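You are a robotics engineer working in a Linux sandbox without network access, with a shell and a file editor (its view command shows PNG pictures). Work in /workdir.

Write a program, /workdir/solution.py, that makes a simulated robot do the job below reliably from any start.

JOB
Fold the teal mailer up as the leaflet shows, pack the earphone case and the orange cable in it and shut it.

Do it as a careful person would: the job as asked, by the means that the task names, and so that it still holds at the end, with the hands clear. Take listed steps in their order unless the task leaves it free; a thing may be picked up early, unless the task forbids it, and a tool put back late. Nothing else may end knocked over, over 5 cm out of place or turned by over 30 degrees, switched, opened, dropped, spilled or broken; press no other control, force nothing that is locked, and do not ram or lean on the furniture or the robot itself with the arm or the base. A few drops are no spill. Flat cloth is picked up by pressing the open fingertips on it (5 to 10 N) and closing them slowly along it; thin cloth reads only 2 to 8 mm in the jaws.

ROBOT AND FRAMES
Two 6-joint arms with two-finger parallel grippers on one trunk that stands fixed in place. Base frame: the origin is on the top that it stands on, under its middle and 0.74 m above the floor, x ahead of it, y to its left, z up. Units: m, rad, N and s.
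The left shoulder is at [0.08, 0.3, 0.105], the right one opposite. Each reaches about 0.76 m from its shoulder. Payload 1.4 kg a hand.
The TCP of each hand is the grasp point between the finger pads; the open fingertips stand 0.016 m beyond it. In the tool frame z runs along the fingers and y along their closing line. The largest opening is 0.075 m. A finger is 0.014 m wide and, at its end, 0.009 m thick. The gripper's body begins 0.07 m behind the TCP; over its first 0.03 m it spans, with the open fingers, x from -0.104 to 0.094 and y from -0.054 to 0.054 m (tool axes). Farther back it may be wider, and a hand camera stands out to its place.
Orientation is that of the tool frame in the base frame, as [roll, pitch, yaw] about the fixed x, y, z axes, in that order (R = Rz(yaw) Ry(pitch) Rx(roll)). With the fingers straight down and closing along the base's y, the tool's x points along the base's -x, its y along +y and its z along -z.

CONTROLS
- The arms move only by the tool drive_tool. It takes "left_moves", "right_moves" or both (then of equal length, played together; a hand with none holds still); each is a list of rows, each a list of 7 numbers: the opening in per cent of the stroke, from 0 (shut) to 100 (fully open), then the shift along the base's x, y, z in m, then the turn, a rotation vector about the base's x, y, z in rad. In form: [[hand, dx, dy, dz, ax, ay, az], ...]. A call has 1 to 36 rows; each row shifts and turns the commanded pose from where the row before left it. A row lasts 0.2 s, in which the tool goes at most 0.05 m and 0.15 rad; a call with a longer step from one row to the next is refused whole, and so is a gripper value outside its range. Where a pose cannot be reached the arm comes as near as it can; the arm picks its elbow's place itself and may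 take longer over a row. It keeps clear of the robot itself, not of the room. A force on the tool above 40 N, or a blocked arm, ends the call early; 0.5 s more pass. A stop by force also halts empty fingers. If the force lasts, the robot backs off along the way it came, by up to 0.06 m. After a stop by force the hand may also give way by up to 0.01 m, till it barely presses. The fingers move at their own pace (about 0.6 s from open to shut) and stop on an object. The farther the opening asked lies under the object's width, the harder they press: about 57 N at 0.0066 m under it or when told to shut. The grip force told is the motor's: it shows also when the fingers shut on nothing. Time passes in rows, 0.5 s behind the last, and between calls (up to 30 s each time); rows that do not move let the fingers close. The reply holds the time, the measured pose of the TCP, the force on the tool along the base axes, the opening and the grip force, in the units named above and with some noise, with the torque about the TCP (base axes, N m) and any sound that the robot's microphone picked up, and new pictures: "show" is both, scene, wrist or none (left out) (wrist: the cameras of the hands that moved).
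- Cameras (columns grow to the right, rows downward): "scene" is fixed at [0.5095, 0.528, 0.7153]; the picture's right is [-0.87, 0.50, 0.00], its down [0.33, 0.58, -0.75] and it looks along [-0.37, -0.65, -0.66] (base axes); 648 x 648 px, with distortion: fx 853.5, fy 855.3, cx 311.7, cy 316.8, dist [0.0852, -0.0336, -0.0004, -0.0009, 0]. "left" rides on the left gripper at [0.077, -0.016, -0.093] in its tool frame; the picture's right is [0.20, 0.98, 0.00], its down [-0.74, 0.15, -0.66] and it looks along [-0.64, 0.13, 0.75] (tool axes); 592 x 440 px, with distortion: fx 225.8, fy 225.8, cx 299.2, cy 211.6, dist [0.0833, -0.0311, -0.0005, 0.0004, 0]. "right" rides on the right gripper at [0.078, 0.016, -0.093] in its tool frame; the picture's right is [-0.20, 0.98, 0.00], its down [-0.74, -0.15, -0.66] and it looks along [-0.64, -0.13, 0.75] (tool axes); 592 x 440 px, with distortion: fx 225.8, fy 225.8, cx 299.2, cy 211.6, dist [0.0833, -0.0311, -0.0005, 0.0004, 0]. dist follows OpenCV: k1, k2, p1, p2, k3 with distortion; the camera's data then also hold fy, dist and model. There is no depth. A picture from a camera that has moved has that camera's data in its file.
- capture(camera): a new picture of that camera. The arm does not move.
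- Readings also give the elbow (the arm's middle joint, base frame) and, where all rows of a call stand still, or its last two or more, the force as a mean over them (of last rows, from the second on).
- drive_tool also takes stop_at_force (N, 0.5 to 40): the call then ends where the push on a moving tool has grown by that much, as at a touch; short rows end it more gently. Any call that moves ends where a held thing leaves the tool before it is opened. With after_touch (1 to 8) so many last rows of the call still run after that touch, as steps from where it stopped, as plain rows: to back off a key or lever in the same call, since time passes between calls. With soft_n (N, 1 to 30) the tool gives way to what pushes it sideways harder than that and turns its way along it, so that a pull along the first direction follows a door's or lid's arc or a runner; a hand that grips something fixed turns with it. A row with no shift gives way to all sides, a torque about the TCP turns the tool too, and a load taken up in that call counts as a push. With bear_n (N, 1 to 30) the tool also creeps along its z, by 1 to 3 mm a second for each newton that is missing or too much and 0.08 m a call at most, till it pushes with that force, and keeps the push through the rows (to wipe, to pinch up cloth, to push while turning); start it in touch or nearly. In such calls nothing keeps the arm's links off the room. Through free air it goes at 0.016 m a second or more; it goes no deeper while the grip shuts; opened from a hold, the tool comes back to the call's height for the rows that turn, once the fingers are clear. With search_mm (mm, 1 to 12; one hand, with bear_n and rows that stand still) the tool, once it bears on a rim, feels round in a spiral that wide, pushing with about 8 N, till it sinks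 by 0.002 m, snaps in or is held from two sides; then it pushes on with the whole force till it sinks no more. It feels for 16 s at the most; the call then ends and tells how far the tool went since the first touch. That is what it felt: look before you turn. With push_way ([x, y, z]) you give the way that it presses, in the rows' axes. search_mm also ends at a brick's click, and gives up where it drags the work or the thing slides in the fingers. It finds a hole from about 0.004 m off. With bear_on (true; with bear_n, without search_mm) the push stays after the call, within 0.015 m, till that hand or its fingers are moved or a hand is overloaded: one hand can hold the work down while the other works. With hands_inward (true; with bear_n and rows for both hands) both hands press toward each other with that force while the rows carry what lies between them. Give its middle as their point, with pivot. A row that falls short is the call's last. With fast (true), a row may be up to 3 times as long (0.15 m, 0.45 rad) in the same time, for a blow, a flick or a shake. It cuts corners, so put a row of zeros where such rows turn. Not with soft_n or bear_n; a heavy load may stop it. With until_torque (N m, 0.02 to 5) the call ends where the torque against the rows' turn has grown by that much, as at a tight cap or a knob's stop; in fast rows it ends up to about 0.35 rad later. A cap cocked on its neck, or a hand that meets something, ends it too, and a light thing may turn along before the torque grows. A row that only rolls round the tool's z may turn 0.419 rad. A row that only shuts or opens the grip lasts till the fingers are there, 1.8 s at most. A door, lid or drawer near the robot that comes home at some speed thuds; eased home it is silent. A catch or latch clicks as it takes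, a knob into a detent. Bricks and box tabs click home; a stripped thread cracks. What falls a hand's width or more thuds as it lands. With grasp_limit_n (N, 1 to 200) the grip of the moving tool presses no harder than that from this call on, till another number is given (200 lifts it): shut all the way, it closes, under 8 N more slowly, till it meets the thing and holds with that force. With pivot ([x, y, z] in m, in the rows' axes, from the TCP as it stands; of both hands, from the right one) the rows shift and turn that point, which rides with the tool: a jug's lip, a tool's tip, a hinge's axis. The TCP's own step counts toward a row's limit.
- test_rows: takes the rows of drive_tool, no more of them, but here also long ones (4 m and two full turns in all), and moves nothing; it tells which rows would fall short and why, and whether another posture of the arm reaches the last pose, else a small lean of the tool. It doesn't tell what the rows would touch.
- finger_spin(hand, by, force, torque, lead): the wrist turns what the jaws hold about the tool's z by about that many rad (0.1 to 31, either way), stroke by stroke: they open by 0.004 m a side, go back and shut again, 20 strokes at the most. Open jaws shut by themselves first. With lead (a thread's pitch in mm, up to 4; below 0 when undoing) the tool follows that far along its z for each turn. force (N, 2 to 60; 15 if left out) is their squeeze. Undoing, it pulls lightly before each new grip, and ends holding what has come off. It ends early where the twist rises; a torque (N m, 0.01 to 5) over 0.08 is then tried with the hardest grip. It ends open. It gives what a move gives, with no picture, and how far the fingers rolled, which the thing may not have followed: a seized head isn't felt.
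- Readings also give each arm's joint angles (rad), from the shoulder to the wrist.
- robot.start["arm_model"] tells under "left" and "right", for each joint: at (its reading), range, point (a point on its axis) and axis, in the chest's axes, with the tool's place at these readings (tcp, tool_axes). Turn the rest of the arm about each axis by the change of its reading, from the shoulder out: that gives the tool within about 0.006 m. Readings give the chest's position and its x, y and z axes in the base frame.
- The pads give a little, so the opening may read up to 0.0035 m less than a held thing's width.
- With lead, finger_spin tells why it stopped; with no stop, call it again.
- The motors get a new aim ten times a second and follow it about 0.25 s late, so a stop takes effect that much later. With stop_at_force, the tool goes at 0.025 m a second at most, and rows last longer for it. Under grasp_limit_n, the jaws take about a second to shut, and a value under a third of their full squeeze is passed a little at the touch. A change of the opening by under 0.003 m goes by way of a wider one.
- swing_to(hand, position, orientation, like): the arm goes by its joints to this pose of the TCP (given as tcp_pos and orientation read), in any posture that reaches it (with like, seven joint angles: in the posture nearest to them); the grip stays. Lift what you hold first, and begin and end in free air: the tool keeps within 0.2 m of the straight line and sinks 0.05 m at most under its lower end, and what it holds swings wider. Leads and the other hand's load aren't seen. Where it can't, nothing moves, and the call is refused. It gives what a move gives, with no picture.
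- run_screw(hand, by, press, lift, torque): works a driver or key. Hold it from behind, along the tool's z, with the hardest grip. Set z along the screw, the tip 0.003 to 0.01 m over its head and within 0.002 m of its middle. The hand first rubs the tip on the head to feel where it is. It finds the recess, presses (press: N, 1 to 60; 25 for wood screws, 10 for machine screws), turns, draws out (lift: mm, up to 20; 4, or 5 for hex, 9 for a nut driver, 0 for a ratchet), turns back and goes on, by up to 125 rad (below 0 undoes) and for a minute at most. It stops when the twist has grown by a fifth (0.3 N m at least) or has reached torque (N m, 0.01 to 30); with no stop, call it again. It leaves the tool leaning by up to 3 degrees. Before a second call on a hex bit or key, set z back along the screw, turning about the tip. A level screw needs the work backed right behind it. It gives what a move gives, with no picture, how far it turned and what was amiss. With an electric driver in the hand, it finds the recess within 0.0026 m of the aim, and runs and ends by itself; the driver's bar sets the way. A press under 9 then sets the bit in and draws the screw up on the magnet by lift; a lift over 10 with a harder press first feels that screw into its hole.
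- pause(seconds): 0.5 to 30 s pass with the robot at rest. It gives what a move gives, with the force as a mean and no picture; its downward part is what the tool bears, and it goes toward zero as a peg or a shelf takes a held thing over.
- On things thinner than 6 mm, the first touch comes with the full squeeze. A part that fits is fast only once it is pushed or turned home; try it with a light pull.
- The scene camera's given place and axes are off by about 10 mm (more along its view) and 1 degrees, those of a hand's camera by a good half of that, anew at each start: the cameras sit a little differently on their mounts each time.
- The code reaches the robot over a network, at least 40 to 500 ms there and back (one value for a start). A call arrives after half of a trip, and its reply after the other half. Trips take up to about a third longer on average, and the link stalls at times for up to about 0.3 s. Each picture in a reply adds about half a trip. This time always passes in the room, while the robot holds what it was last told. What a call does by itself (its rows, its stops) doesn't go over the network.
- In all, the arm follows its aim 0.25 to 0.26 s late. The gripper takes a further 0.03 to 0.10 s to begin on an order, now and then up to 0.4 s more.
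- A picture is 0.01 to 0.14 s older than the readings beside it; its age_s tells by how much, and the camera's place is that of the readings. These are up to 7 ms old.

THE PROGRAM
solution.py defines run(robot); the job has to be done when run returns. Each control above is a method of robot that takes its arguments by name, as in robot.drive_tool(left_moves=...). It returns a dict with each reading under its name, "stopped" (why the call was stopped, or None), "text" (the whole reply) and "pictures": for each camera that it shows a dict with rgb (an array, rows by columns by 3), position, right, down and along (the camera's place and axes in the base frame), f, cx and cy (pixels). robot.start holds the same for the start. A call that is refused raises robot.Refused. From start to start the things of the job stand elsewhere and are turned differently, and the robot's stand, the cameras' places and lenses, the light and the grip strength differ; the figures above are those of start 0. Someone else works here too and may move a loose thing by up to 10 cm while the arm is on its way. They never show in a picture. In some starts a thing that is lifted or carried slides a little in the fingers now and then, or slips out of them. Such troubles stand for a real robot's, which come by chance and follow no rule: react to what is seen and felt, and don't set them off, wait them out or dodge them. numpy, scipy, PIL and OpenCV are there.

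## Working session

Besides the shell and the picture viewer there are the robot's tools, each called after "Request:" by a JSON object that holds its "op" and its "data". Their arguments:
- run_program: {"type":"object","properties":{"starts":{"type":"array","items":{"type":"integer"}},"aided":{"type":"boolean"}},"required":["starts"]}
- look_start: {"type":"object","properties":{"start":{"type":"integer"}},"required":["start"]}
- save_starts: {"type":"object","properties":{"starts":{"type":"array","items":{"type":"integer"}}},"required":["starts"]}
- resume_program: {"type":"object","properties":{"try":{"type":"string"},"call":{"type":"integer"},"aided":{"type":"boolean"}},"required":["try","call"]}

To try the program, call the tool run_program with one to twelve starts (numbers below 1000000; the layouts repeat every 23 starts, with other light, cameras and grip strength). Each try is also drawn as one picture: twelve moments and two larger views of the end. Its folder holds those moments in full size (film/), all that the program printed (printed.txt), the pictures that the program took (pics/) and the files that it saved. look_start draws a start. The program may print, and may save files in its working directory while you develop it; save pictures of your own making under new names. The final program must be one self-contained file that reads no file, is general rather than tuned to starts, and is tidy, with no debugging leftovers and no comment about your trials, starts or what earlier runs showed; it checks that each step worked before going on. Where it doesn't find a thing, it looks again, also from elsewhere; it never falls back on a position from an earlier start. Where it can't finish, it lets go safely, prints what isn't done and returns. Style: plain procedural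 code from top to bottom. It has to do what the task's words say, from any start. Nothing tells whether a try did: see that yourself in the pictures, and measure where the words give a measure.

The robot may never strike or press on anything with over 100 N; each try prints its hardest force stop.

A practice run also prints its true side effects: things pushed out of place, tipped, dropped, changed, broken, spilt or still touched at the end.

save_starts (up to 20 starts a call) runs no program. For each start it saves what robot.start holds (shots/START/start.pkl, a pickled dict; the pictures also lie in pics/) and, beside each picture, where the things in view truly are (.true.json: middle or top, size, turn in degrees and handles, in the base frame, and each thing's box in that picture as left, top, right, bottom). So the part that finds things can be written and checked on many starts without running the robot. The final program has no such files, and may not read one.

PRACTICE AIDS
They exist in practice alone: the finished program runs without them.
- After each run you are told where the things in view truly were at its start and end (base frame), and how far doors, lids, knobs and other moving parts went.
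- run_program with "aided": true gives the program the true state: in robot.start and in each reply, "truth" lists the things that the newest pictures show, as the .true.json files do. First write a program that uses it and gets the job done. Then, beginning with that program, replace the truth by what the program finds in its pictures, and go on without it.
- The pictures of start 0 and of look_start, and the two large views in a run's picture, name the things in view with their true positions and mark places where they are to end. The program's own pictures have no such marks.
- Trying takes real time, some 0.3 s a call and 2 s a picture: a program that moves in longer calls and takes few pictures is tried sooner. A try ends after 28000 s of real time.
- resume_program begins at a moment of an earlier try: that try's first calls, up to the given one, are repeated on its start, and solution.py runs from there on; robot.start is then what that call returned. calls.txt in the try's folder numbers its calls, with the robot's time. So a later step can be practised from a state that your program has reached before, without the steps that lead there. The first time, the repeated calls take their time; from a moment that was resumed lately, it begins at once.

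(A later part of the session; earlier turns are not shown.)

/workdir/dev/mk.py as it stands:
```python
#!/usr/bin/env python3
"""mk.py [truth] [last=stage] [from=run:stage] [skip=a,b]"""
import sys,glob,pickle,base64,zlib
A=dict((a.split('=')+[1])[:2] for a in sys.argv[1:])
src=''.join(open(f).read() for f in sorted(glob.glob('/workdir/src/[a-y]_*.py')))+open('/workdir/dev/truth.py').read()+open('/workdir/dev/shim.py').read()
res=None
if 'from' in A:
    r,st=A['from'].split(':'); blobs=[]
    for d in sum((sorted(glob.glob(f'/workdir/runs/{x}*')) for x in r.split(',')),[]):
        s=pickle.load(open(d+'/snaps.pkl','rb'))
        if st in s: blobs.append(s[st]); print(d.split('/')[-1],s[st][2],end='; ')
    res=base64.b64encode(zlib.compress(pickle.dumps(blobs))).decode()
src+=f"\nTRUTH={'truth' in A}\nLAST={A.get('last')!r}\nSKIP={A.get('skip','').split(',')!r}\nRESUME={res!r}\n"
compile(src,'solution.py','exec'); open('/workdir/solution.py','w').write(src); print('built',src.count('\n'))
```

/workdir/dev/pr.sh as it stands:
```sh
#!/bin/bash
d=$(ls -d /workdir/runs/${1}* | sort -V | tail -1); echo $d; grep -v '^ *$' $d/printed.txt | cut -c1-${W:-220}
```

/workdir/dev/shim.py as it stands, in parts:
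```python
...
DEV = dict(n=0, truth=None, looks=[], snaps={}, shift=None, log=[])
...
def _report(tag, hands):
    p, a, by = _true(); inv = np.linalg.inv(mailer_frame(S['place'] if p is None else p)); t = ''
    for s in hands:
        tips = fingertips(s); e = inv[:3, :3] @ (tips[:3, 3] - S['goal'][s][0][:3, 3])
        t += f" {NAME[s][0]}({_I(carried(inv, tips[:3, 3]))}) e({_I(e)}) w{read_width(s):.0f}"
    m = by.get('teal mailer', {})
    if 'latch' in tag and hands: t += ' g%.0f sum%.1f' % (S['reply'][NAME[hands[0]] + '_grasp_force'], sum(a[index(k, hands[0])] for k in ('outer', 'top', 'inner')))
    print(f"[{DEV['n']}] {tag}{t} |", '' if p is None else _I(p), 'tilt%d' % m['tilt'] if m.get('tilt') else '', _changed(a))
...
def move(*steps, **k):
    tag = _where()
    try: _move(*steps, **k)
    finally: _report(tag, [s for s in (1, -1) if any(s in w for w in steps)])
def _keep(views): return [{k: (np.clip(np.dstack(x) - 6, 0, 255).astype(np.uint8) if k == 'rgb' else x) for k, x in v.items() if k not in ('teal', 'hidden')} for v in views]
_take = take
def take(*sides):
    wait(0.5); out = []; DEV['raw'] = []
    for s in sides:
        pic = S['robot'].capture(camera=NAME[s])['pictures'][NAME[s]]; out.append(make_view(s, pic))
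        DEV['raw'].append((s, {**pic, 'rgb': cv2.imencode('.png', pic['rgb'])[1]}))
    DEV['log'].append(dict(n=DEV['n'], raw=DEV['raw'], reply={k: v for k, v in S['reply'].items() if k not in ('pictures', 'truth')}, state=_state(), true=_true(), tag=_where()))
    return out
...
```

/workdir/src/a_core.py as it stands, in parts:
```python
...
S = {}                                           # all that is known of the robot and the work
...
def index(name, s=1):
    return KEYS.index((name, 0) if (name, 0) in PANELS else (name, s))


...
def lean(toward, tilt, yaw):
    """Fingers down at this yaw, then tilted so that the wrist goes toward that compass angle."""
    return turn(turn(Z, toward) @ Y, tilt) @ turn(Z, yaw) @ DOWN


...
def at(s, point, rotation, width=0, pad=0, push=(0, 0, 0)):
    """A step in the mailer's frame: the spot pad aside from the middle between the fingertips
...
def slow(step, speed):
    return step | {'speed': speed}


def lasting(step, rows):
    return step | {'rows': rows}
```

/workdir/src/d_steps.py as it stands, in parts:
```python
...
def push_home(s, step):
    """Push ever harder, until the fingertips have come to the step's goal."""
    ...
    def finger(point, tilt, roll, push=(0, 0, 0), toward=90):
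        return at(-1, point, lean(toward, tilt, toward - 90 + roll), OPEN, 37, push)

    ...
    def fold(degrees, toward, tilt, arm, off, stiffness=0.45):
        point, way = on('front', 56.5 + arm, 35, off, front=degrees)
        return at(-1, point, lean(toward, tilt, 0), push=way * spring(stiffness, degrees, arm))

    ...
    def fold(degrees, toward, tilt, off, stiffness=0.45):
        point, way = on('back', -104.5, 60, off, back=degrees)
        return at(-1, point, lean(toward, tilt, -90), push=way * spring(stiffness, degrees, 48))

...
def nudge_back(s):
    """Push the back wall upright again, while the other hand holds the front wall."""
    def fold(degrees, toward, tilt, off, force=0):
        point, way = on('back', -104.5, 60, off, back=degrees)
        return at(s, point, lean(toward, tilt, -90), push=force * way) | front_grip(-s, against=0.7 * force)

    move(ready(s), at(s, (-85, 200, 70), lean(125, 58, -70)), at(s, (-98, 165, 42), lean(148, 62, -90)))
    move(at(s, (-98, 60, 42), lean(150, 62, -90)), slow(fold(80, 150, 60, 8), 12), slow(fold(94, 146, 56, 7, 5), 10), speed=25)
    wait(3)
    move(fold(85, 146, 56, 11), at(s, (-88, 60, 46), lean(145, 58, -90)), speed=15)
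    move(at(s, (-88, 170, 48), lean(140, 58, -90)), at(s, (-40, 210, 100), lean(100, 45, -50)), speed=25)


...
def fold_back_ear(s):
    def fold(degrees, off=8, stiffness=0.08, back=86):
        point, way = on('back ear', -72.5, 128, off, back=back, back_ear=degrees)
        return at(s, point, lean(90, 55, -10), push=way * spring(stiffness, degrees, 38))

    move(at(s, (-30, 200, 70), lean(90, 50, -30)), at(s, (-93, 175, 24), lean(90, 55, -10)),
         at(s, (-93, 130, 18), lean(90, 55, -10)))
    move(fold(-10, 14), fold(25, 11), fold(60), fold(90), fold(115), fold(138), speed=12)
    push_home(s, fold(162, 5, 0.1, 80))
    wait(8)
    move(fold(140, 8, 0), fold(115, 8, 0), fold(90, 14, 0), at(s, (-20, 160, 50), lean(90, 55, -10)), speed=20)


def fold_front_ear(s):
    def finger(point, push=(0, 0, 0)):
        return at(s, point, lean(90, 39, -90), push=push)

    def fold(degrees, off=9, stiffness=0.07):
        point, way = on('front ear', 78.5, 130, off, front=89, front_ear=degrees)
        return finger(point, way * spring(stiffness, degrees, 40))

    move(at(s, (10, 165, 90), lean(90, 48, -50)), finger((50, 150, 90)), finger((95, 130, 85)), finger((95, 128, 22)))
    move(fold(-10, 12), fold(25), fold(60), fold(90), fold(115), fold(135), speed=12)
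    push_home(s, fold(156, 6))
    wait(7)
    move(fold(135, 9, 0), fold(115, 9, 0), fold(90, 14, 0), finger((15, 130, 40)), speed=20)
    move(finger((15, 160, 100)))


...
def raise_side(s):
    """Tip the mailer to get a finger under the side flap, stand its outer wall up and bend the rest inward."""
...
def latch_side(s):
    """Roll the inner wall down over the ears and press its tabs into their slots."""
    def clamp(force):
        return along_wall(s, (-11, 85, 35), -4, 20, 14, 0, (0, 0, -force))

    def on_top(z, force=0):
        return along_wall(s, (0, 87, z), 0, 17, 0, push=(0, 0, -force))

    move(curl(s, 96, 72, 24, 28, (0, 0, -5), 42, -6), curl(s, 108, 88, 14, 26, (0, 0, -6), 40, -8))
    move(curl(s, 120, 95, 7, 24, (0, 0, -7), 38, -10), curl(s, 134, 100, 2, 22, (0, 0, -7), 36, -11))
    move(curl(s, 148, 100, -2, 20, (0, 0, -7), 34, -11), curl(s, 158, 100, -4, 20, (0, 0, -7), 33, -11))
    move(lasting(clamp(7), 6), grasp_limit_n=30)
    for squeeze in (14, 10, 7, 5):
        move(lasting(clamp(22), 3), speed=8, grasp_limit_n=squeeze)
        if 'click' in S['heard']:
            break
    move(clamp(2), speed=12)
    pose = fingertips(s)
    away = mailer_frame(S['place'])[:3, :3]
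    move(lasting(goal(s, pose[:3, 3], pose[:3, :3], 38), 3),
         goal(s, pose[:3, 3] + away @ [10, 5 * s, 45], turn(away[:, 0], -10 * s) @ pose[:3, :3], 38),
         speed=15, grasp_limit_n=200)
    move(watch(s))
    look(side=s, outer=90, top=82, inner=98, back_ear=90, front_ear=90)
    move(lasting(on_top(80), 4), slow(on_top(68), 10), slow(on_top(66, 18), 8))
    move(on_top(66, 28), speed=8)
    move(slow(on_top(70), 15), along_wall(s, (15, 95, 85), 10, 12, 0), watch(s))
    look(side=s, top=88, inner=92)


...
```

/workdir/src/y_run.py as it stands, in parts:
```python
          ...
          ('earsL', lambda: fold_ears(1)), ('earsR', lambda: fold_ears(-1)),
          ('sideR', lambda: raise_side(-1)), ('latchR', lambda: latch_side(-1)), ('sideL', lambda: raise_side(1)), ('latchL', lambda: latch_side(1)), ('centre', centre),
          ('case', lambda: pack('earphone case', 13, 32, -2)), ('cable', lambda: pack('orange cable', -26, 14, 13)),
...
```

```bash
cd /workdir; cat > dev/ed.py <<'EOF'
"""exec me; then f('d'); rep(a,b); saved at once"""
import glob
def f(x):
    global P,T
    P=x if '/' in x else glob.glob(f'/workdir/src/{x}_*.py')[0]; T=open(P).read()
def rep(a,b,n=1):
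    global T
    assert T.count(a)>=1,('missing',a)
    assert n is None or T.count(a)==n,('count',T.count(a),a)
    T=T.replace(a,b); open(P,'w').write(T)
def between(a,b,new):
    global T
    i=T.index(a); j=T.index(b,i+1) if b else len(T); T=T[:i]+new+T[j:]; open(P,'w').write(T)
EOF
python3 - <<'EOF'
exec(open('/workdir/dev/ed.py').read())
f('d')
rep("""    move(at(s, (-30, 200, 70), lean(90, 50, -30)), at(s, (-93, 175, 24), lean(90, 55, -10)),
         at(s, (-93, 130, 18), lean(90, 55, -10)))
    move(fold(-10, 14), fold(25, 11)""","""    move(at(s, (-30, 200, 70), lean(90, 50, -30)), at(s, (-106, 175, 24), lean(90, 55, -10)),
         at(s, (-106, 124, 18), lean(90, 55, -10)))
    move(fold(-35, 14), fold(-10, 12), fold(25, 11)""")
rep("finger((95, 130, 85)), finger((95, 128, 22)))","finger((100, 130, 85)), finger((100, 127, 22)))")
rep("slow(fold(94, 146, 56, 7, 5), 10)","slow(fold(91, 146, 56, 7, 3), 10)")
rep("move(lasting(clamp(7), 6), grasp_limit_n=30)","move(lasting(clamp(7), 6))")
rep("push_home(s, fold(156, 6))","push_home(s, fold(150, 7))")
rep("push_home(s, fold(162, 5, 0.1, 80))","push_home(s, fold(164, 2, 0.1, 80))")
f('y')
rep("('sideR', lambda: raise_side(-1)), ('latchR', lambda: latch_side(-1)), ('sideL', lambda: raise_side(1)), ('latchL', lambda: latch_side(1)),","('sideL', lambda: raise_side(1)), ('latchL', lambda: latch_side(1)), ('sideR', lambda: raise_side(-1)), ('latchR', lambda: latch_side(-1)),")
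f('/workdir/dev/shim.py')
rep("""    finally: _report(tag, [s for s in (1, -1) if any(s in w for w in steps)])
""","""    finally: _report(tag, [s for s in (1, -1) if any(s in w for w in steps)])
    if tag in PICS:
        keep = S['heard']; take(1, -1, 0); DEV['log'][-1]['tag'] = 'pic ' + tag; S['heard'] = keep
""")
f('/workdir/dev/mk.py')
rep("\\nRESUME=","\\nPICS={A.get('pics','').split(',')!r}\\nRESUME=")
EOF
python3 dev/mk.py truth last=centre pics=latch_side:9,latch_side:11
```

```text
built 1263
```

Request:
{"op": "run_program", "data": {"starts": [16,9,3,20], "aided": true}}

```text
start 16: the program ran to its end; ended at 467 s after 253 calls; force stops 0; side effects: none; picture: runs/077_start16/film.png
truly, at the start (base frame, m): teal mailer middle [0.182, -0.076, 0.002], turned 77.0 degrees; earphone case middle [0.148, 0.215, 0.01], turned 98.0 degrees; teal mailer inside top [0.179, -0.075, 0.003], turned 77.0 degrees; orange cable middle [0.228, -0.438, 0.009], turned 178.0 degrees; yellow cloth middle [0.181, -0.615, 0.006]; teal mailer right inner wall middle [0.226, 0.113, 0.002], turned to 0.0 degrees (shut 90.0, open 0.0); blue towel middle [-0.093, -0.617, 0.01]; teal mailer right wall top middle [0.218, 0.08, 0.002], turned to 0.0 degrees (shut 90.0, open 0.0); teal mailer left inner wall middle [0.139, -0.265, 0.002], turned to 0.0 degrees (shut 90.0, open 0.0); teal mailer right front ear middle [0.292, 0.017, 0.002], turned to -0.0 degrees (shut 90.0, open 0.0); teal mailer right outer wall middle [0.21, 0.046, 0.002], turned to -0.0 degrees (shut 90.0, open 0.0); teal mailer left wall top middle [0.147, -0.232, 0.002], turned to 0.0 degrees (shut 90.0, open 0.0); teal mailer left front ear middle [0.241, -0.207, 0.002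], turned to -0.0 degrees (shut 90.0, open 0.0); teal mailer left outer wall middle [0.155, -0.198, 0.002], turned to -0.0 degrees (shut 90.0, open 0.0); teal mailer right back ear middle [0.123, 0.056, 0.002], turned to 0.0 degrees (shut 90.0, open 0.0); teal mailer left back ear middle [0.072, -0.169, 0.002], turned to 0.0 degrees (shut 90.0, open 0.0)
truly, at the end (base frame, m): teal mailer middle [0.294, -0.003, 0.002], turned 88.0 degrees; earphone case middle [0.217, 0.291, 0.01], turned 100.0 degrees; teal mailer inside top [0.29, -0.003, 0.003], turned 88.0 degrees; orange cable middle [0.228, -0.438, 0.009], turned 178.0 degrees; teal mailer left inner wall middle [0.291, -0.107, 0.074], turned to 40.8 degrees (shut 90.0, open 0.0); teal mailer left wall top middle [0.29, -0.135, 0.054], turned to 55.8 degrees (shut 90.0, open 0.0); teal mailer right lid wing middle [0.233, 0.104, 0.12], turned to 0.0 degrees (shut 90.0, open 0.0); teal mailer left lid wing middle [0.233, -0.106, 0.12], turned to 14.3 degrees (shut 90.0, open 0.0); teal mailer right wall top middle [0.297, 0.087, 0.064], turned to 93.4 degrees (shut 90.0, open 0.0); teal mailer left outer wall middle [0.291, -0.116, 0.026], turned to 51.3 degrees (shut 90.0, open 0.0); teal mailer left front ear middle [0.325, -0.094, 0.033], turned to 88.9 degrees (shut 90.0, open 0.0); teal mailer right outer wall middle [0.297, 0.09, 0.033], turned to 89.5 degrees (shut 90.0, open 0.0); teal mailer right front ear middle [0.33, 0.086, 0.033], turned to 89.5 degrees (shut 90.0, open 0.0); teal mailer right inner wall middle [0.297, 0.083, 0.033], turned to 86.0 degrees (shut 90.0, open 0.0); teal mailer left back ear middle [0.258, -0.092, 0.033], turned to 89.0 degrees (shut 90.0, open 0.0); teal mailer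 right back ear middle [0.263, 0.088, 0.033], turned to 89.5 degrees (shut 90.0, open 0.0)
truly, parts that move: teal mailer right inner wall turns from 90 (shut) to 0 (open) degrees: 0 at the start, 0 to 109.6 on the way, 86 at the end; teal mailer right wall top turns from 90 (shut) to 0 (open) degrees: 0 at the start, 0 to 98.7 on the way, 93.4 at the end; teal mailer left inner wall turns from 90 (shut) to 0 (open) degrees: 0 at the start, 0 to 74.9 on the way, 40.8 at the end; teal mailer right front ear turns from 90 (shut) to 0 (open) degrees: -0 at the start, -43 to 155.1 on the way, 89.5 at the end; teal mailer right outer wall turns from 90 (shut) to 0 (open) degrees: -0 at the start, -0.1 to 90.6 on the way, 89.5 at the end; teal mailer left wall top turns from 90 (shut) to 0 (open) degrees: 0 at the start, 0 to 96.4 on the way, 55.8 at the end; teal mailer left front ear turns from 90 (shut) to 0 (open) degrees: -0 at the start, -36.8 to 158.6 on the way, 88.9 at the end; teal mailer left outer wall turns from 90 (shut) to 0 (open) degrees: -0 at the start, -0 to 90.7 on the way, 51.3 at the end

start 9: the program ran to its end; ended at 499 s after 254 calls; force stops 0; side effects: none; picture: runs/077_start9/film.png
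truly, at the start (base frame, m): teal mailer middle [0.25, -0.163, 0.002], turned 95.0 degrees; earphone case middle [0.128, 0.187, 0.01], turned 129.0 degrees; teal mailer inside top [0.246, -0.163, 0.003], turned 95.0 degrees; orange cable middle [0.155, -0.442, 0.009], turned 168.0 degrees; teal mailer left front ear middle [0.347, -0.27, 0.002], turned to -0.0 degrees (shut 90.0, open 0.0); teal mailer left wall top middle [0.264, -0.322, 0.002], turned to 0.0 degrees (shut 90.0, open 0.0); teal mailer left outer wall middle [0.261, -0.288, 0.002], turned to -0.0 degrees (shut 90.0, open 0.0); teal mailer left inner wall middle [0.268, -0.356, 0.002], turned to 0.0 degrees (shut 90.0, open 0.0); teal mailer front wall middle [0.337, -0.155, 0.002], turned to 0.0 degrees (shut 90.0, open 0.0); teal mailer left back ear middle [0.174, -0.286, 0.002], turned to 0.0 degrees (shut 90.0, open 0.0); teal mailer right front ear middle [0.325, -0.041, 0.002], turned to -0.0 degrees (shut 90.0, open 0.0); teal mailer back wall middle [0.162, -0.171, 0.002], turned to -0.0 degrees (shut 90.0, open 0.0); teal mailer right inner wall middle [0.232, 0.03, 0.002], turned to 0.0 degrees (shut 90.0, open 0.0); teal mailer left lid wing middle [0.085, -0.284, 0.002], turned to 0.0 degrees (shut 90.0, open 0.0); teal mailer lid middle [0.076, -0.179, 0.002], turned to -0.0 degrees (shut 90.0, open 0.0); yellow cloth middle [0.181, -0.615, 0.006]
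truly, at the end (base frame, m): teal mailer middle [0.313, 0.014, 0.002], turned 93.0 degrees; earphone case middle [0.244, 0.292, 0.01], turned 100.0 degrees; orange cable middle [0.155, -0.442, 0.009], turned 168.0 degrees; teal mailer right inner wall middle [0.306, 0.143, 0.077], turned to 30.5 degrees (shut 90.0, open 0.0); teal mailer left wall top middle [0.321, -0.118, 0.054], turned to 55.6 degrees (shut 90.0, open 0.0); teal mailer left inner wall middle [0.319, -0.092, 0.076], turned to 36.9 degrees (shut 90.0, open 0.0); teal mailer right wall top middle [0.305, 0.156, 0.045], turned to 45.0 degrees (shut 90.0, open 0.0); teal mailer right lid wing middle [0.242, 0.115, 0.12], turned to 0.0 degrees (shut 90.0, open 0.0); teal mailer left lid wing middle [0.257, -0.095, 0.12], turned to 8.8 degrees (shut 90.0, open 0.0); teal mailer right front ear middle [0.342, 0.104, 0.034], turned to 92.9 degrees (shut 90.0, open 0.0); teal mailer right outer wall middle [0.306, 0.131, 0.022], turned to 39.9 degrees (shut 90.0, open 0.0); teal mailer left outer wall middle [0.319, -0.099, 0.026], turned to 51.2 degrees (shut 90.0, open 0.0); teal mailer left front ear middle [0.352, -0.074, 0.034], turned to 89.3 degrees (shut 90.0, open 0.0); teal mailer right back ear middle [0.274, 0.102, 0.033], turned to 90.1 degrees (shut 90.0, open 0.0); teal mailer left back ear middle [0.284, -0.078, 0.033], turned to 89.7 degrees (shut 90.0, open 0.0); teal mailer lid middle [0.248, 0.01, 0.119], turned to -0.2 degrees (shut 90.0, open 0.0)
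truly, parts that move: teal mailer left front ear turns from 90 (shut) to 0 (open) degrees: -0 at the start, -35.8 to 157.7 on the way, 89.3 at the end; teal mailer left wall top turns from 90 (shut) to 0 (open) degrees: 0 at the start, 0 to 97.2 on the way, 55.6 at the end; teal mailer left outer wall turns from 90 (shut) to 0 (open) degrees: -0 at the start, -0 to 90.5 on the way, 51.2 at the end; teal mailer left inner wall turns from 90 (shut) to 0 (open) degrees: 0 at the start, 0 to 67.8 on the way, 36.9 at the end; teal mailer front wall turns from 90 (shut) to 0 (open) degrees: 0 at the start, -2 to 150.2 on the way, 85.4 at the end; teal mailer left back ear turns from 90 (shut) to 0 (open) degrees: 0 at the start, -69.4 to 168.5 on the way, 89.7 at the end; teal mailer right front ear turns from 90 (shut) to 0 (open) degrees: -0 at the start, -41.6 to 157.9 on the way, 92.9 at the end; teal mailer back wall turns from 90 (shut) to 0 (open) degrees: -0 at the start, -0.8 to 159.8 on the way, 85.7 at the end

start 3: the program ran to its end; ended at 469 s after 249 calls; force stops 0; side effects: none; picture: runs/077_start3/film.png
truly, at the start (base frame, m): teal mailer middle [0.227, -0.077, 0.002], turned 86.0 degrees; earphone case middle [0.152, 0.198, 0.01], turned 94.0 degrees; teal mailer inside top [0.223, -0.077, 0.003], turned 86.0 degrees; orange cable middle [0.21, -0.423, 0.009], turned -168.0 degrees; yellow cloth middle [0.181, -0.615, 0.006]; teal mailer right inner wall middle [0.241, 0.116, 0.002], turned to 0.0 degrees (shut 90.0, open 0.0); teal mailer left inner wall middle [0.213, -0.271, 0.002], turned to 0.0 degrees (shut 90.0, open 0.0); teal mailer right wall top middle [0.239, 0.082, 0.002], turned to 0.0 degrees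 (shut 90.0, open 0.0); teal mailer right front ear middle [0.322, 0.031, 0.002], turned to -0.0 degrees (shut 90.0, open 0.0); blue towel middle [-0.093, -0.617, 0.01]; teal mailer left wall top middle [0.215, -0.237, 0.002], turned to 0.0 degrees (shut 90.0, open 0.0); teal mailer right outer wall middle [0.236, 0.047, 0.002], turned to -0.0 degrees (shut 90.0, open 0.0); teal mailer left outer wall middle [0.218, -0.202, 0.002], turned to -0.0 degrees (shut 90.0, open 0.0); teal mailer left back ear middle [0.132, -0.186, 0.002], turned to 0.0 degrees (shut 90.0, open 0.0); teal mailer left front ear middle [0.305, -0.198, 0.002], turned to -0.0 degrees (shut 90.0, open 0.0); teal mailer right back ear middle [0.149, 0.044, 0.002], turned to 0.0 degrees (shut 90.0, open 0.0)
truly, at the end (base frame, m): teal mailer middle [0.305, 0.002, 0.002], turned 88.0 degrees; earphone case middle [0.235, 0.29, 0.01], turned 103.0 degrees; teal mailer inside top [0.301, 0.003, 0.003], turned 88.0 degrees; teal mailer left wall top middle [0.299, -0.13, 0.054], turned to 48.2 degrees (shut 90.0, open 0.0); teal mailer right lid wing middle [0.243, 0.11, 0.119], turned to 0.0 degrees (shut 90.0, open 0.0); teal mailer left inner wall middle [0.301, -0.099, 0.065], turned to 65.7 degrees (shut 90.0, open 0.0); teal mailer left lid wing middle [0.254, -0.09, 0.121], turned to 59.1 degrees (shut 90.0, open 0.0); teal mailer right wall top middle [0.309, 0.093, 0.064], turned to 92.8 degrees (shut 90.0, open 0.0); teal mailer right outer wall middle [0.309, 0.096, 0.033], turned to 89.5 degrees (shut 90.0, open 0.0); teal mailer left outer wall middle [0.3, -0.111, 0.026], turned to 51.0 degrees (shut 90.0, open 0.0); teal mailer right front ear middle [0.342, 0.091, 0.033], turned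 to 89.5 degrees (shut 90.0, open 0.0); teal mailer right inner wall middle [0.308, 0.089, 0.033], turned to 86.6 degrees (shut 90.0, open 0.0); teal mailer left front ear middle [0.335, -0.086, 0.033], turned to 95.9 degrees (shut 90.0, open 0.0); teal mailer right back ear middle [0.274, 0.094, 0.034], turned to 89.5 degrees (shut 90.0, open 0.0); teal mailer left back ear middle [0.267, -0.083, 0.034], turned to 97.6 degrees (shut 90.0, open 0.0); teal mailer lid middle [0.238, 0.005, 0.119], turned to -0.2 degrees (shut 90.0, open 0.0)
truly, parts that move: teal mailer right inner wall turns from 90 (shut) to 0 (open) degrees: 0 at the start, 0 to 108.2 on the way, 86.6 at the end; teal mailer left inner wall turns from 90 (shut) to 0 (open) degrees: 0 at the start, 0 to 110.6 on the way, 65.7 at the end; teal mailer right wall top turns from 90 (shut) to 0 (open) degrees: 0 at the start, 0 to 98.9 on the way, 92.8 at the end; teal mailer right front ear turns from 90 (shut) to 0 (open) degrees: -0 at the start, -43.3 to 161.1 on the way, 89.5 at the end; teal mailer left wall top turns from 90 (shut) to 0 (open) degrees: 0 at the start, 0 to 94 on the way, 48.2 at the end; teal mailer right outer wall turns from 90 (shut) to 0 (open) degrees: -0 at the start, -0.1 to 90.7 on the way, 89.5 at the end; teal mailer left outer wall turns from 90 (shut) to 0 (open) degrees: -0 at the start, -0 to 91.1 on the way, 51 at the end; teal mailer left back ear turns from 90 (shut) to 0 (open) degrees: 0 at the start, -63.5 to 171.7 on the way, 97.6 at the end

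start 20: the program ran to its end; ended at 382 s after 170 calls; force stops 1, the hardest at 40 N; side effects: parcel right side is still touched; parcel right inner is still touched; picture: runs/077_start20/film.png
truly, at the start (base frame, m): teal mailer middle [0.191, -0.044, 0.002], turned 64.0 degrees; earphone case middle [0.157, 0.198, 0.01], turned 109.0 degrees; teal mailer inside top [0.187, -0.043, 0.003], turned 64.0 degrees; orange cable middle [0.184, -0.409, 0.009], turned 170.0 degrees; yellow cloth middle [0.181, -0.615, 0.006]; teal mailer right inner wall middle [0.275, 0.131, 0.002], turned to 0.0 degrees (shut 90.0, open 0.0); teal mailer right outer wall middle [0.245, 0.068, 0.002], turned to -0.0 degrees (shut 90.0, open 0.0); teal mailer right front ear middle [0.319, 0.022, 0.002], turned to -0.0 degrees (shut 90.0, open 0.0); blue towel middle [-0.093, -0.617, 0.01]; teal mailer left inner wall middle [0.107, -0.219, 0.002], turned to 0.0 degrees (shut 90.0, open 0.0); teal mailer left front ear middle [0.219, -0.186, 0.002], turned to -0.0 degrees (shut 90.0, open 0.0); teal mailer left wall top middle [0.122, -0.188, 0.002], turned to 0.0 degrees (shut 90.0, open 0.0); teal mailer right lid wing middle [0.079, 0.126, 0.002], turned to 0.0 degrees (shut 90.0, open 0.0); teal mailer left outer wall middle [0.137, -0.157, 0.002], turned to -0.0 degrees (shut 90.0, open 0.0); teal mailer front wall middle [0.27, -0.082, 0.002], turned to 0.0 degrees (shut 90.0, open 0.0); teal mailer back wall middle [0.112, -0.006, 0.002], turned to -0.0 degrees (shut 90.0, open 0.0)
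truly, at the end (base frame, m): teal mailer middle [0.296, 0.004, 0.002], turned 104.0 degrees; earphone case middle [0.226, 0.292, 0.01], turned 100.0 degrees; teal mailer inside top [0.292, 0.003, 0.004], turned 104.0 degrees; orange cable middle [0.184, -0.409, 0.009], turned 170.0 degrees; teal mailer right inner wall middle [0.274, 0.089, 0.037], turned to 110.2 degrees (shut 90.0, open 0.0); teal mailer right wall top middle [0.273, 0.091, 0.067], turned to 69.8 degrees (shut 90.0, open 0.0); teal mailer right outer wall middle [0.273, 0.095, 0.035], turned to 90.0 degrees (shut 90.0, open 0.0); teal mailer right front ear middle [0.307, 0.1, 0.035], turned to 89.6 degrees (shut 90.0, open 0.0); teal mailer right back ear middle [0.241, 0.084, 0.034], turned to 89.6 degrees (shut 90.0, open 0.0); teal mailer left lid wing middle [0.262, -0.113, 0.12], turned to 9.1 degrees (shut 90.0, open 0.0); teal mailer right lid wing middle [0.208, 0.09, 0.121], turned to 0.0 degrees (shut 90.0, open 0.0); teal mailer front wall middle [0.353, 0.019, 0.034], turned to 84.8 degrees (shut 90.0, open 0.0); teal mailer back wall middle [0.239, -0.01, 0.034], turned to 86.8 degrees (shut 90.0, open 0.0); teal mailer left front ear middle [0.35, -0.074, 0.035], turned to 91.7 degrees (shut 90.0, open 0.0); teal mailer lid middle [0.233, -0.012, 0.12], turned to -0.5 degrees (shut 90.0, open 0.0); teal mailer left back ear middle [0.284, -0.087, 0.033], turned to 98.9 degrees (shut 90.0, open 0.0)
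truly, parts that move: teal mailer right inner wall turns from 90 (shut) to 0 (open) degrees: 0 at the start, 0 to 110.2 on the way, 110.2 at the end; teal mailer right outer wall turns from 90 (shut) to 0 (open) degrees: -0 at the start, -0.1 to 90.7 on the way, 90 at the end; teal mailer right front ear turns from 90 (shut) to 0 (open) degrees: -0 at the start, -42.4 to 152.2 on the way, 89.6 at the end; teal mailer left inner wall turns from 90 (shut) to 0 (open) degrees: 0 at the start, 0 to 0.3 on the way, 0.3 at the end; teal mailer left front ear turns from 90 (shut) to 0 (open) degrees: -0 at the start, -36.7 to 156 on the way, 91.7 at the end; teal mailer left wall top turns from 90 (shut) to 0 (open) degrees: 0 at the start, 0 to 0.6 on the way, 0.5 at the end; teal mailer right lid wing turns from 90 (shut) to 0 (open) degrees: 0 at the start, 0 to 0 on the way, 0 at the end; teal mailer left outer wall turns from 90 (shut) to 0 (open) degrees: -0 at the start, -0 to 8.9 on the way, 0.7 at the end
```

```bash
cd /workdir; for s in 16 9 3 20; do dev/pr.sh 077_start$s | grep "LOOK fold_ears:9\|LOOK raise_side:27\|latch_side:\(8\|9\|10\|11\|13\|19\|25\) \|HEARD\|LOOK centre" | tail -n +2 | sed 's/raise_/r_/; s/fold_//;s/latch_side/la/' | cut -c1-120; echo; done
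```

```text
[142] LOOK ears:9 356,18,3 B=91 EBl=101 EBr=97 EFl=92 EFr=94 F=87 Wr=12
[164] LOOK r_side:27 299,20,14 B=90 Cl=83 EBl=101 EBr=97 EFl=93 EFr=94 F=85 Il=10 Ol=91 Wr=12
[165] la:8 l(-1,76,43) e(7,0,-5) w49 g1 sum203.9 | 302,17,16  Cl=96 EFl=91 Il=17
[166] la:9 l(-4,80,32) e(7,-3,-7) w35 g0 sum231.5 | 305,16,17  Cl=98 EBl=95 Il=43
[171] la:10 l(-6,86,30) e(9,-6,-4) w24 g3 sum247.3 | 307,15,16  B=89 EBl=93 Il=58 L=-3
[172] la:11 l(-3,93,32) e(10,-16,-4) w8 g49 sum270.0 | 307,4,15  B=87 Cl=70 EBl=90 Il=110 L=-1
   HEARD click, click
[177] la:13 l(-1,91,29) e(13,-18,-7) w9 g16 sum270.1 | 307,5,15  Cl=80 EFl=90 Il=100
[179] la:19 l(4,99,75) e(-1,0,-3) w38 g0 sum268.9 | 303,7,14  
[186] la:25 l(6,86,62) e(6,-1,-4) w0 g44 sum270.0 | 303,7,14  
[213] LOOK r_side:27 296,-17,-14 B=85 Cl=94 Cr=83 EBl=90 EBr=97 EFl=90 EFr=94 F=86 Il=86 Ir=9 Ol=90 Or=91 Wr=14
[214] la:8 r(4,-73,45) e(12,0,-3) w49 g0 sum201.2 | 296,-15,-14  Cr=93 EBr=96 Ir=18
[216] la:9 r(5,-79,44) e(13,8,5) w35 g0 sum215.8 | 299,-8,-17  Cr=95 EBr=91 EFr=91 Ir=32
[222] la:10 r(7,-84,42) e(13,14,8) w24 g0 sum235.0 | 297,-4,-16  EBr=89 Ir=50
[223] la:11 r(8,-87,42) e(14,21,7) w14 g58 sum253.1 | 299,-2,-16  Cr=88 EBr=93 Ir=74
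[228] la:13 r(8,-88,40) e(14,19,5) w14 g16 sum252.9 | 299,-2,-16  
[229] la:13 r(7,-88,40) e(14,20,5) w15 g13 sum252.9 | 299,-2,-16  Cr=90
[230] la:13 r(8,-88,39) e(15,20,4) w15 g8 sum252.3 | 299,-2,-16  Cr=92 EBr=90 Ir=71
[231] la:13 r(8,-88,39) e(14,19,3) w15 g9 sum252.3 | 299,-2,-16  
[233] la:19 r(13,-96,76) e(1,-2,-10) w38 g0 sum161.2 | 296,-2,-11  Cr=60 EBr=88 EFr=89 Ir=43 Or=58
[240] la:25 r(4,-89,62) e(4,-2,-4) w0 g41 sum172.7 | 296,-2,-11  Cr=64 Ir=53
[253] LOOK centre:5 305,-2,-2 B=86 Cl=93 Cr=56 EBl=90 EBr=89 EFl=90 EFr=89 F=86 Il=86 Ir=41 Ol=90 Or=51 Wr=14

[140] LOOK ears:9 333,27,2 B=92 EBl=98 EBr=100 EFl=93 EFr=93 F=85 Wr=9
[162] LOOK r_side:27 296,23,13 B=91 Cl=78 EBl=98 EBr=100 EFl=93 EFr=93 F=85 Il=10 Ol=91 Wr=9
[163] la:8 l(4,76,46) e(11,1,-2) w48 g0 sum200.3 | 296,20,13  B=91 Cl=91 EFl=97 Il=19
[164] la:9 l(4,78,44) e(12,-5,6) w36 g3 sum211.8 | 298,18,15  Cl=99 EFl=95 F=87 Il=23
[170] la:10 l(6,88,42) e(12,-8,8) w24 g0 sum244.7 | 297,12,15  Il=56 L=-1
[171] la:11 l(5,88,42) e(14,-16,7) w14 g51 sum251.9 | 298,12,14  Cl=91 Il=70
[176] la:13 l(6,88,40) e(15,-15,5) w15 g16 sum251.7 | 298,12,14  EBl=93 EFl=92
[177] la:13 l(6,87,41) e(15,-16,5) w15 g11 sum251.6 | 298,12,14  Cl=93
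[178] la:13 l(7,88,40) e(15,-15,4) w16 g7 sum251.3 | 298,12,14  Il=67
[179] la:13 l(7,88,40) e(15,-15,4) w16 g8 sum251.3 | 298,12,14  
[181] la:19 l(13,96,78) e(1,2,-9) w38 g0 sum158.9 | 295,12,11  Cl=61 EBl=89 EFl=88 Il=41 Ol=57
[188] la:25 l(4,90,60) e(4,2,-6) w0 g39 sum171.5 | 295,11,11  Cl=67 EFl=90 Il=50
[215] LOOK r_side:27 322,-22,-10 B=86 Cl=45 Cr=68 EBl=90 EBr=100 EFl=110 EFr=92 F=90 Il=30 Ir=21 Ol=40 Or=88 Wr=9
[216] la:8 r(1,-75,45) e(9,-1,-3) w48 g0 sum201.1 | 323,-20,-11  Cr=88 Ir=22 Or=90
[217] la:9 r(2,-76,43) e(13,8,5) w36 g2 sum213.9 | 329,-18,-15  Cr=96 EBr=95 Ir=27
[223] la:10 r(4,-84,41) e(12,11,7) w24 g0 sum233.9 | 326,-13,-13  EBr=90 Ir=48 Or=89
[224] la:11 r(5,-87,42) e(12,16,7) w14 g51 sum251.2 | 327,-12,-14  Cr=94 EBr=93 Ir=67 Or=90
[229] la:13 r(6,-87,39) e(13,16,3) w15 g16 sum251.0 | 327,-12,-14  
[230] la:13 r(6,-87,39) e(13,16,3) w15 g12 sum250.9 | 327,-12,-14  
[231] la:13 r(6,-87,38) e(13,16,3) w15 g7 sum250.6 | 327,-12,-14  Cr=96 EBr=91 Ir=65
[232] la:13 r(6,-87,38) e(13,16,3) w15 g7 sum250.6 | 327,-12,-14  
[234] la:19 r(12,-96,79) e(2,-2,-9) w37 g0 sum158.9 | 326,-11,-11  Cr=61 EBr=88 Ir=39 Ol=42 Or=59
[241] la:25 r(6,-91,59) e(6,-3,-7) w0 g39 sum171.1 | 326,-10,-11  Cr=70 Ir=47
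[254] LOOK centre:5 301,10,2 B=86 Cl=45 Cr=56 EBl=90 EBr=90 EFl=93 EFr=89 F=85 Il=30 Ir=37 Ol=40 Or=51 Wr=9

[140] LOOK ears:9 333,26,0 B=92 EBl=101 EBr=102 EFl=94 EFr=96 F=85 Wr=15
[162] LOOK r_side:27 294,22,14 B=91 Cl=85 EBl=101 EBr=102 EFl=94 EFr=96 F=85 Il=10 Ol=91 Wr=15
[163] la:8 l(-3,73,39) e(6,-1,-9) w48 g1 sum208.3 | 297,20,15  Cl=96 Il=22
[164] la:9 l(-6,79,31) e(8,-4,-7) w35 g0 sum231.8 | 301,18,16  B=89 Cl=98 EBl=94 EFl=92 Il=44
[169] la:10 l(-6,84,30) e(8,-9,-4) w24 g0 sum247.6 | 301,16,16  Il=58 L=-2
[170] la:11 l(-6,92,32) e(10,-16,-4) w8 g56 sum270.1 | 300,7,13 tilt1 Cl=72 EBl=90 Il=108 L=-0
   HEARD click, click
[175] la:13 l(-4,91,28) e(12,-17,-7) w9 g17 sum270.1 | 300,7,13  Cl=81 EFl=90 Il=100
[177] la:19 l(3,99,75) e(-1,-1,-3) w38 g0 sum268.8 | 293,7,12  
[184] la:25 l(3,85,62) e(3,-2,-4) w0 g29 sum270.6 | 293,7,12  Cl=94 Il=86
[211] LOOK r_side:27 293,-13,-17 B=85 Cl=93 Cr=82 EBl=90 EBr=102 EFl=90 EFr=100 F=86 Il=86 Ir=10 Ol=90 Or=91 Wr=80
[212] la:8 r(3,-76,47) e(6,0,-1) w49 g0 sum199.5 | 290,-8,-18  Cr=84 EFr=98 Ir=25
[213] la:9 r(-3,-82,32) e(5,5,-7) w35 g0 sum232.5 | 298,-5,-21  Cr=93 EBr=93 EFr=93 Ir=50
[218] la:10 r(-2,-88,30) e(7,9,-4) w24 g1 sum248.9 | 299,-3,-20  EBr=91 EFr=91 Ir=65
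[219] la:11 r(-1,-94,31) e(8,16,-5) w9 g36 sum270.2 | 298,4,-18  Cr=70 EFr=90 Ir=111
[224] la:13 r(0,-93,29) e(9,17,-7) w9 g36 sum270.1 | 298,4,-18  Cl=93
[225] la:13 r(0,-93,29) e(9,17,-7) w9 g36 sum270.1 | 298,4,-18  
[226] la:13 r(0,-93,29) e(9,17,-7) w9 g36 sum270.1 | 298,4,-18  
[227] la:13 r(0,-93,29) e(9,17,-7) w9 g36 sum270.1 | 298,4,-18  
[229] la:19 r(1,-106,76) e(-2,0,-2) w38 g0 sum167.4 | 299,7,-17  Cr=52 EBr=89 EFr=87 Ir=64 Or=52
[236] la:25 r(2,-81,61) e(2,6,-5) w0 g41 sum175.7 | 294,2,-20  Cr=44 EBr=97 EFr=99 Ir=75 Or=57
[249] LOOK centre:5 301,0,-3 B=85 Cl=93 Cr=48 EBl=90 EBr=98 EFl=90 EFr=96 F=86 Il=87 Ir=66 Ol=90 Or=51 Wr=59

[140] LOOK ears:9 354,28,3 B=91 EBl=102 EBr=100 EFl=90 EFr=92 F=87 Wr=9
[162] LOOK r_side:27 297,19,14 B=91 Cl=84 EBl=102 EBr=99 EFl=93 EFr=92 F=84 Il=10 Ol=91 Wr=9
[163] la:8 l(0,76,42) e(7,-2,-6) w48 g1 sum205.5 | 303,15,18  Cl=95 EFl=91 Il=20
[164] la:9 l(-4,79,31) e(9,-4,-8) w35 g0 sum232.4 | 305,16,18  B=89 Cl=97 EBl=95 Il=45
[169] la:10 l(-3,84,30) e(9,-8,-4) w25 g4 sum247.7 | 305,14,17  B=87 EBl=93 Il=59
[170] la:11 l(-5,89,35) e(0,0,0) w9 g23 sum268.9 | 303,2,14  Cl=69 EBl=90 Il=110
```

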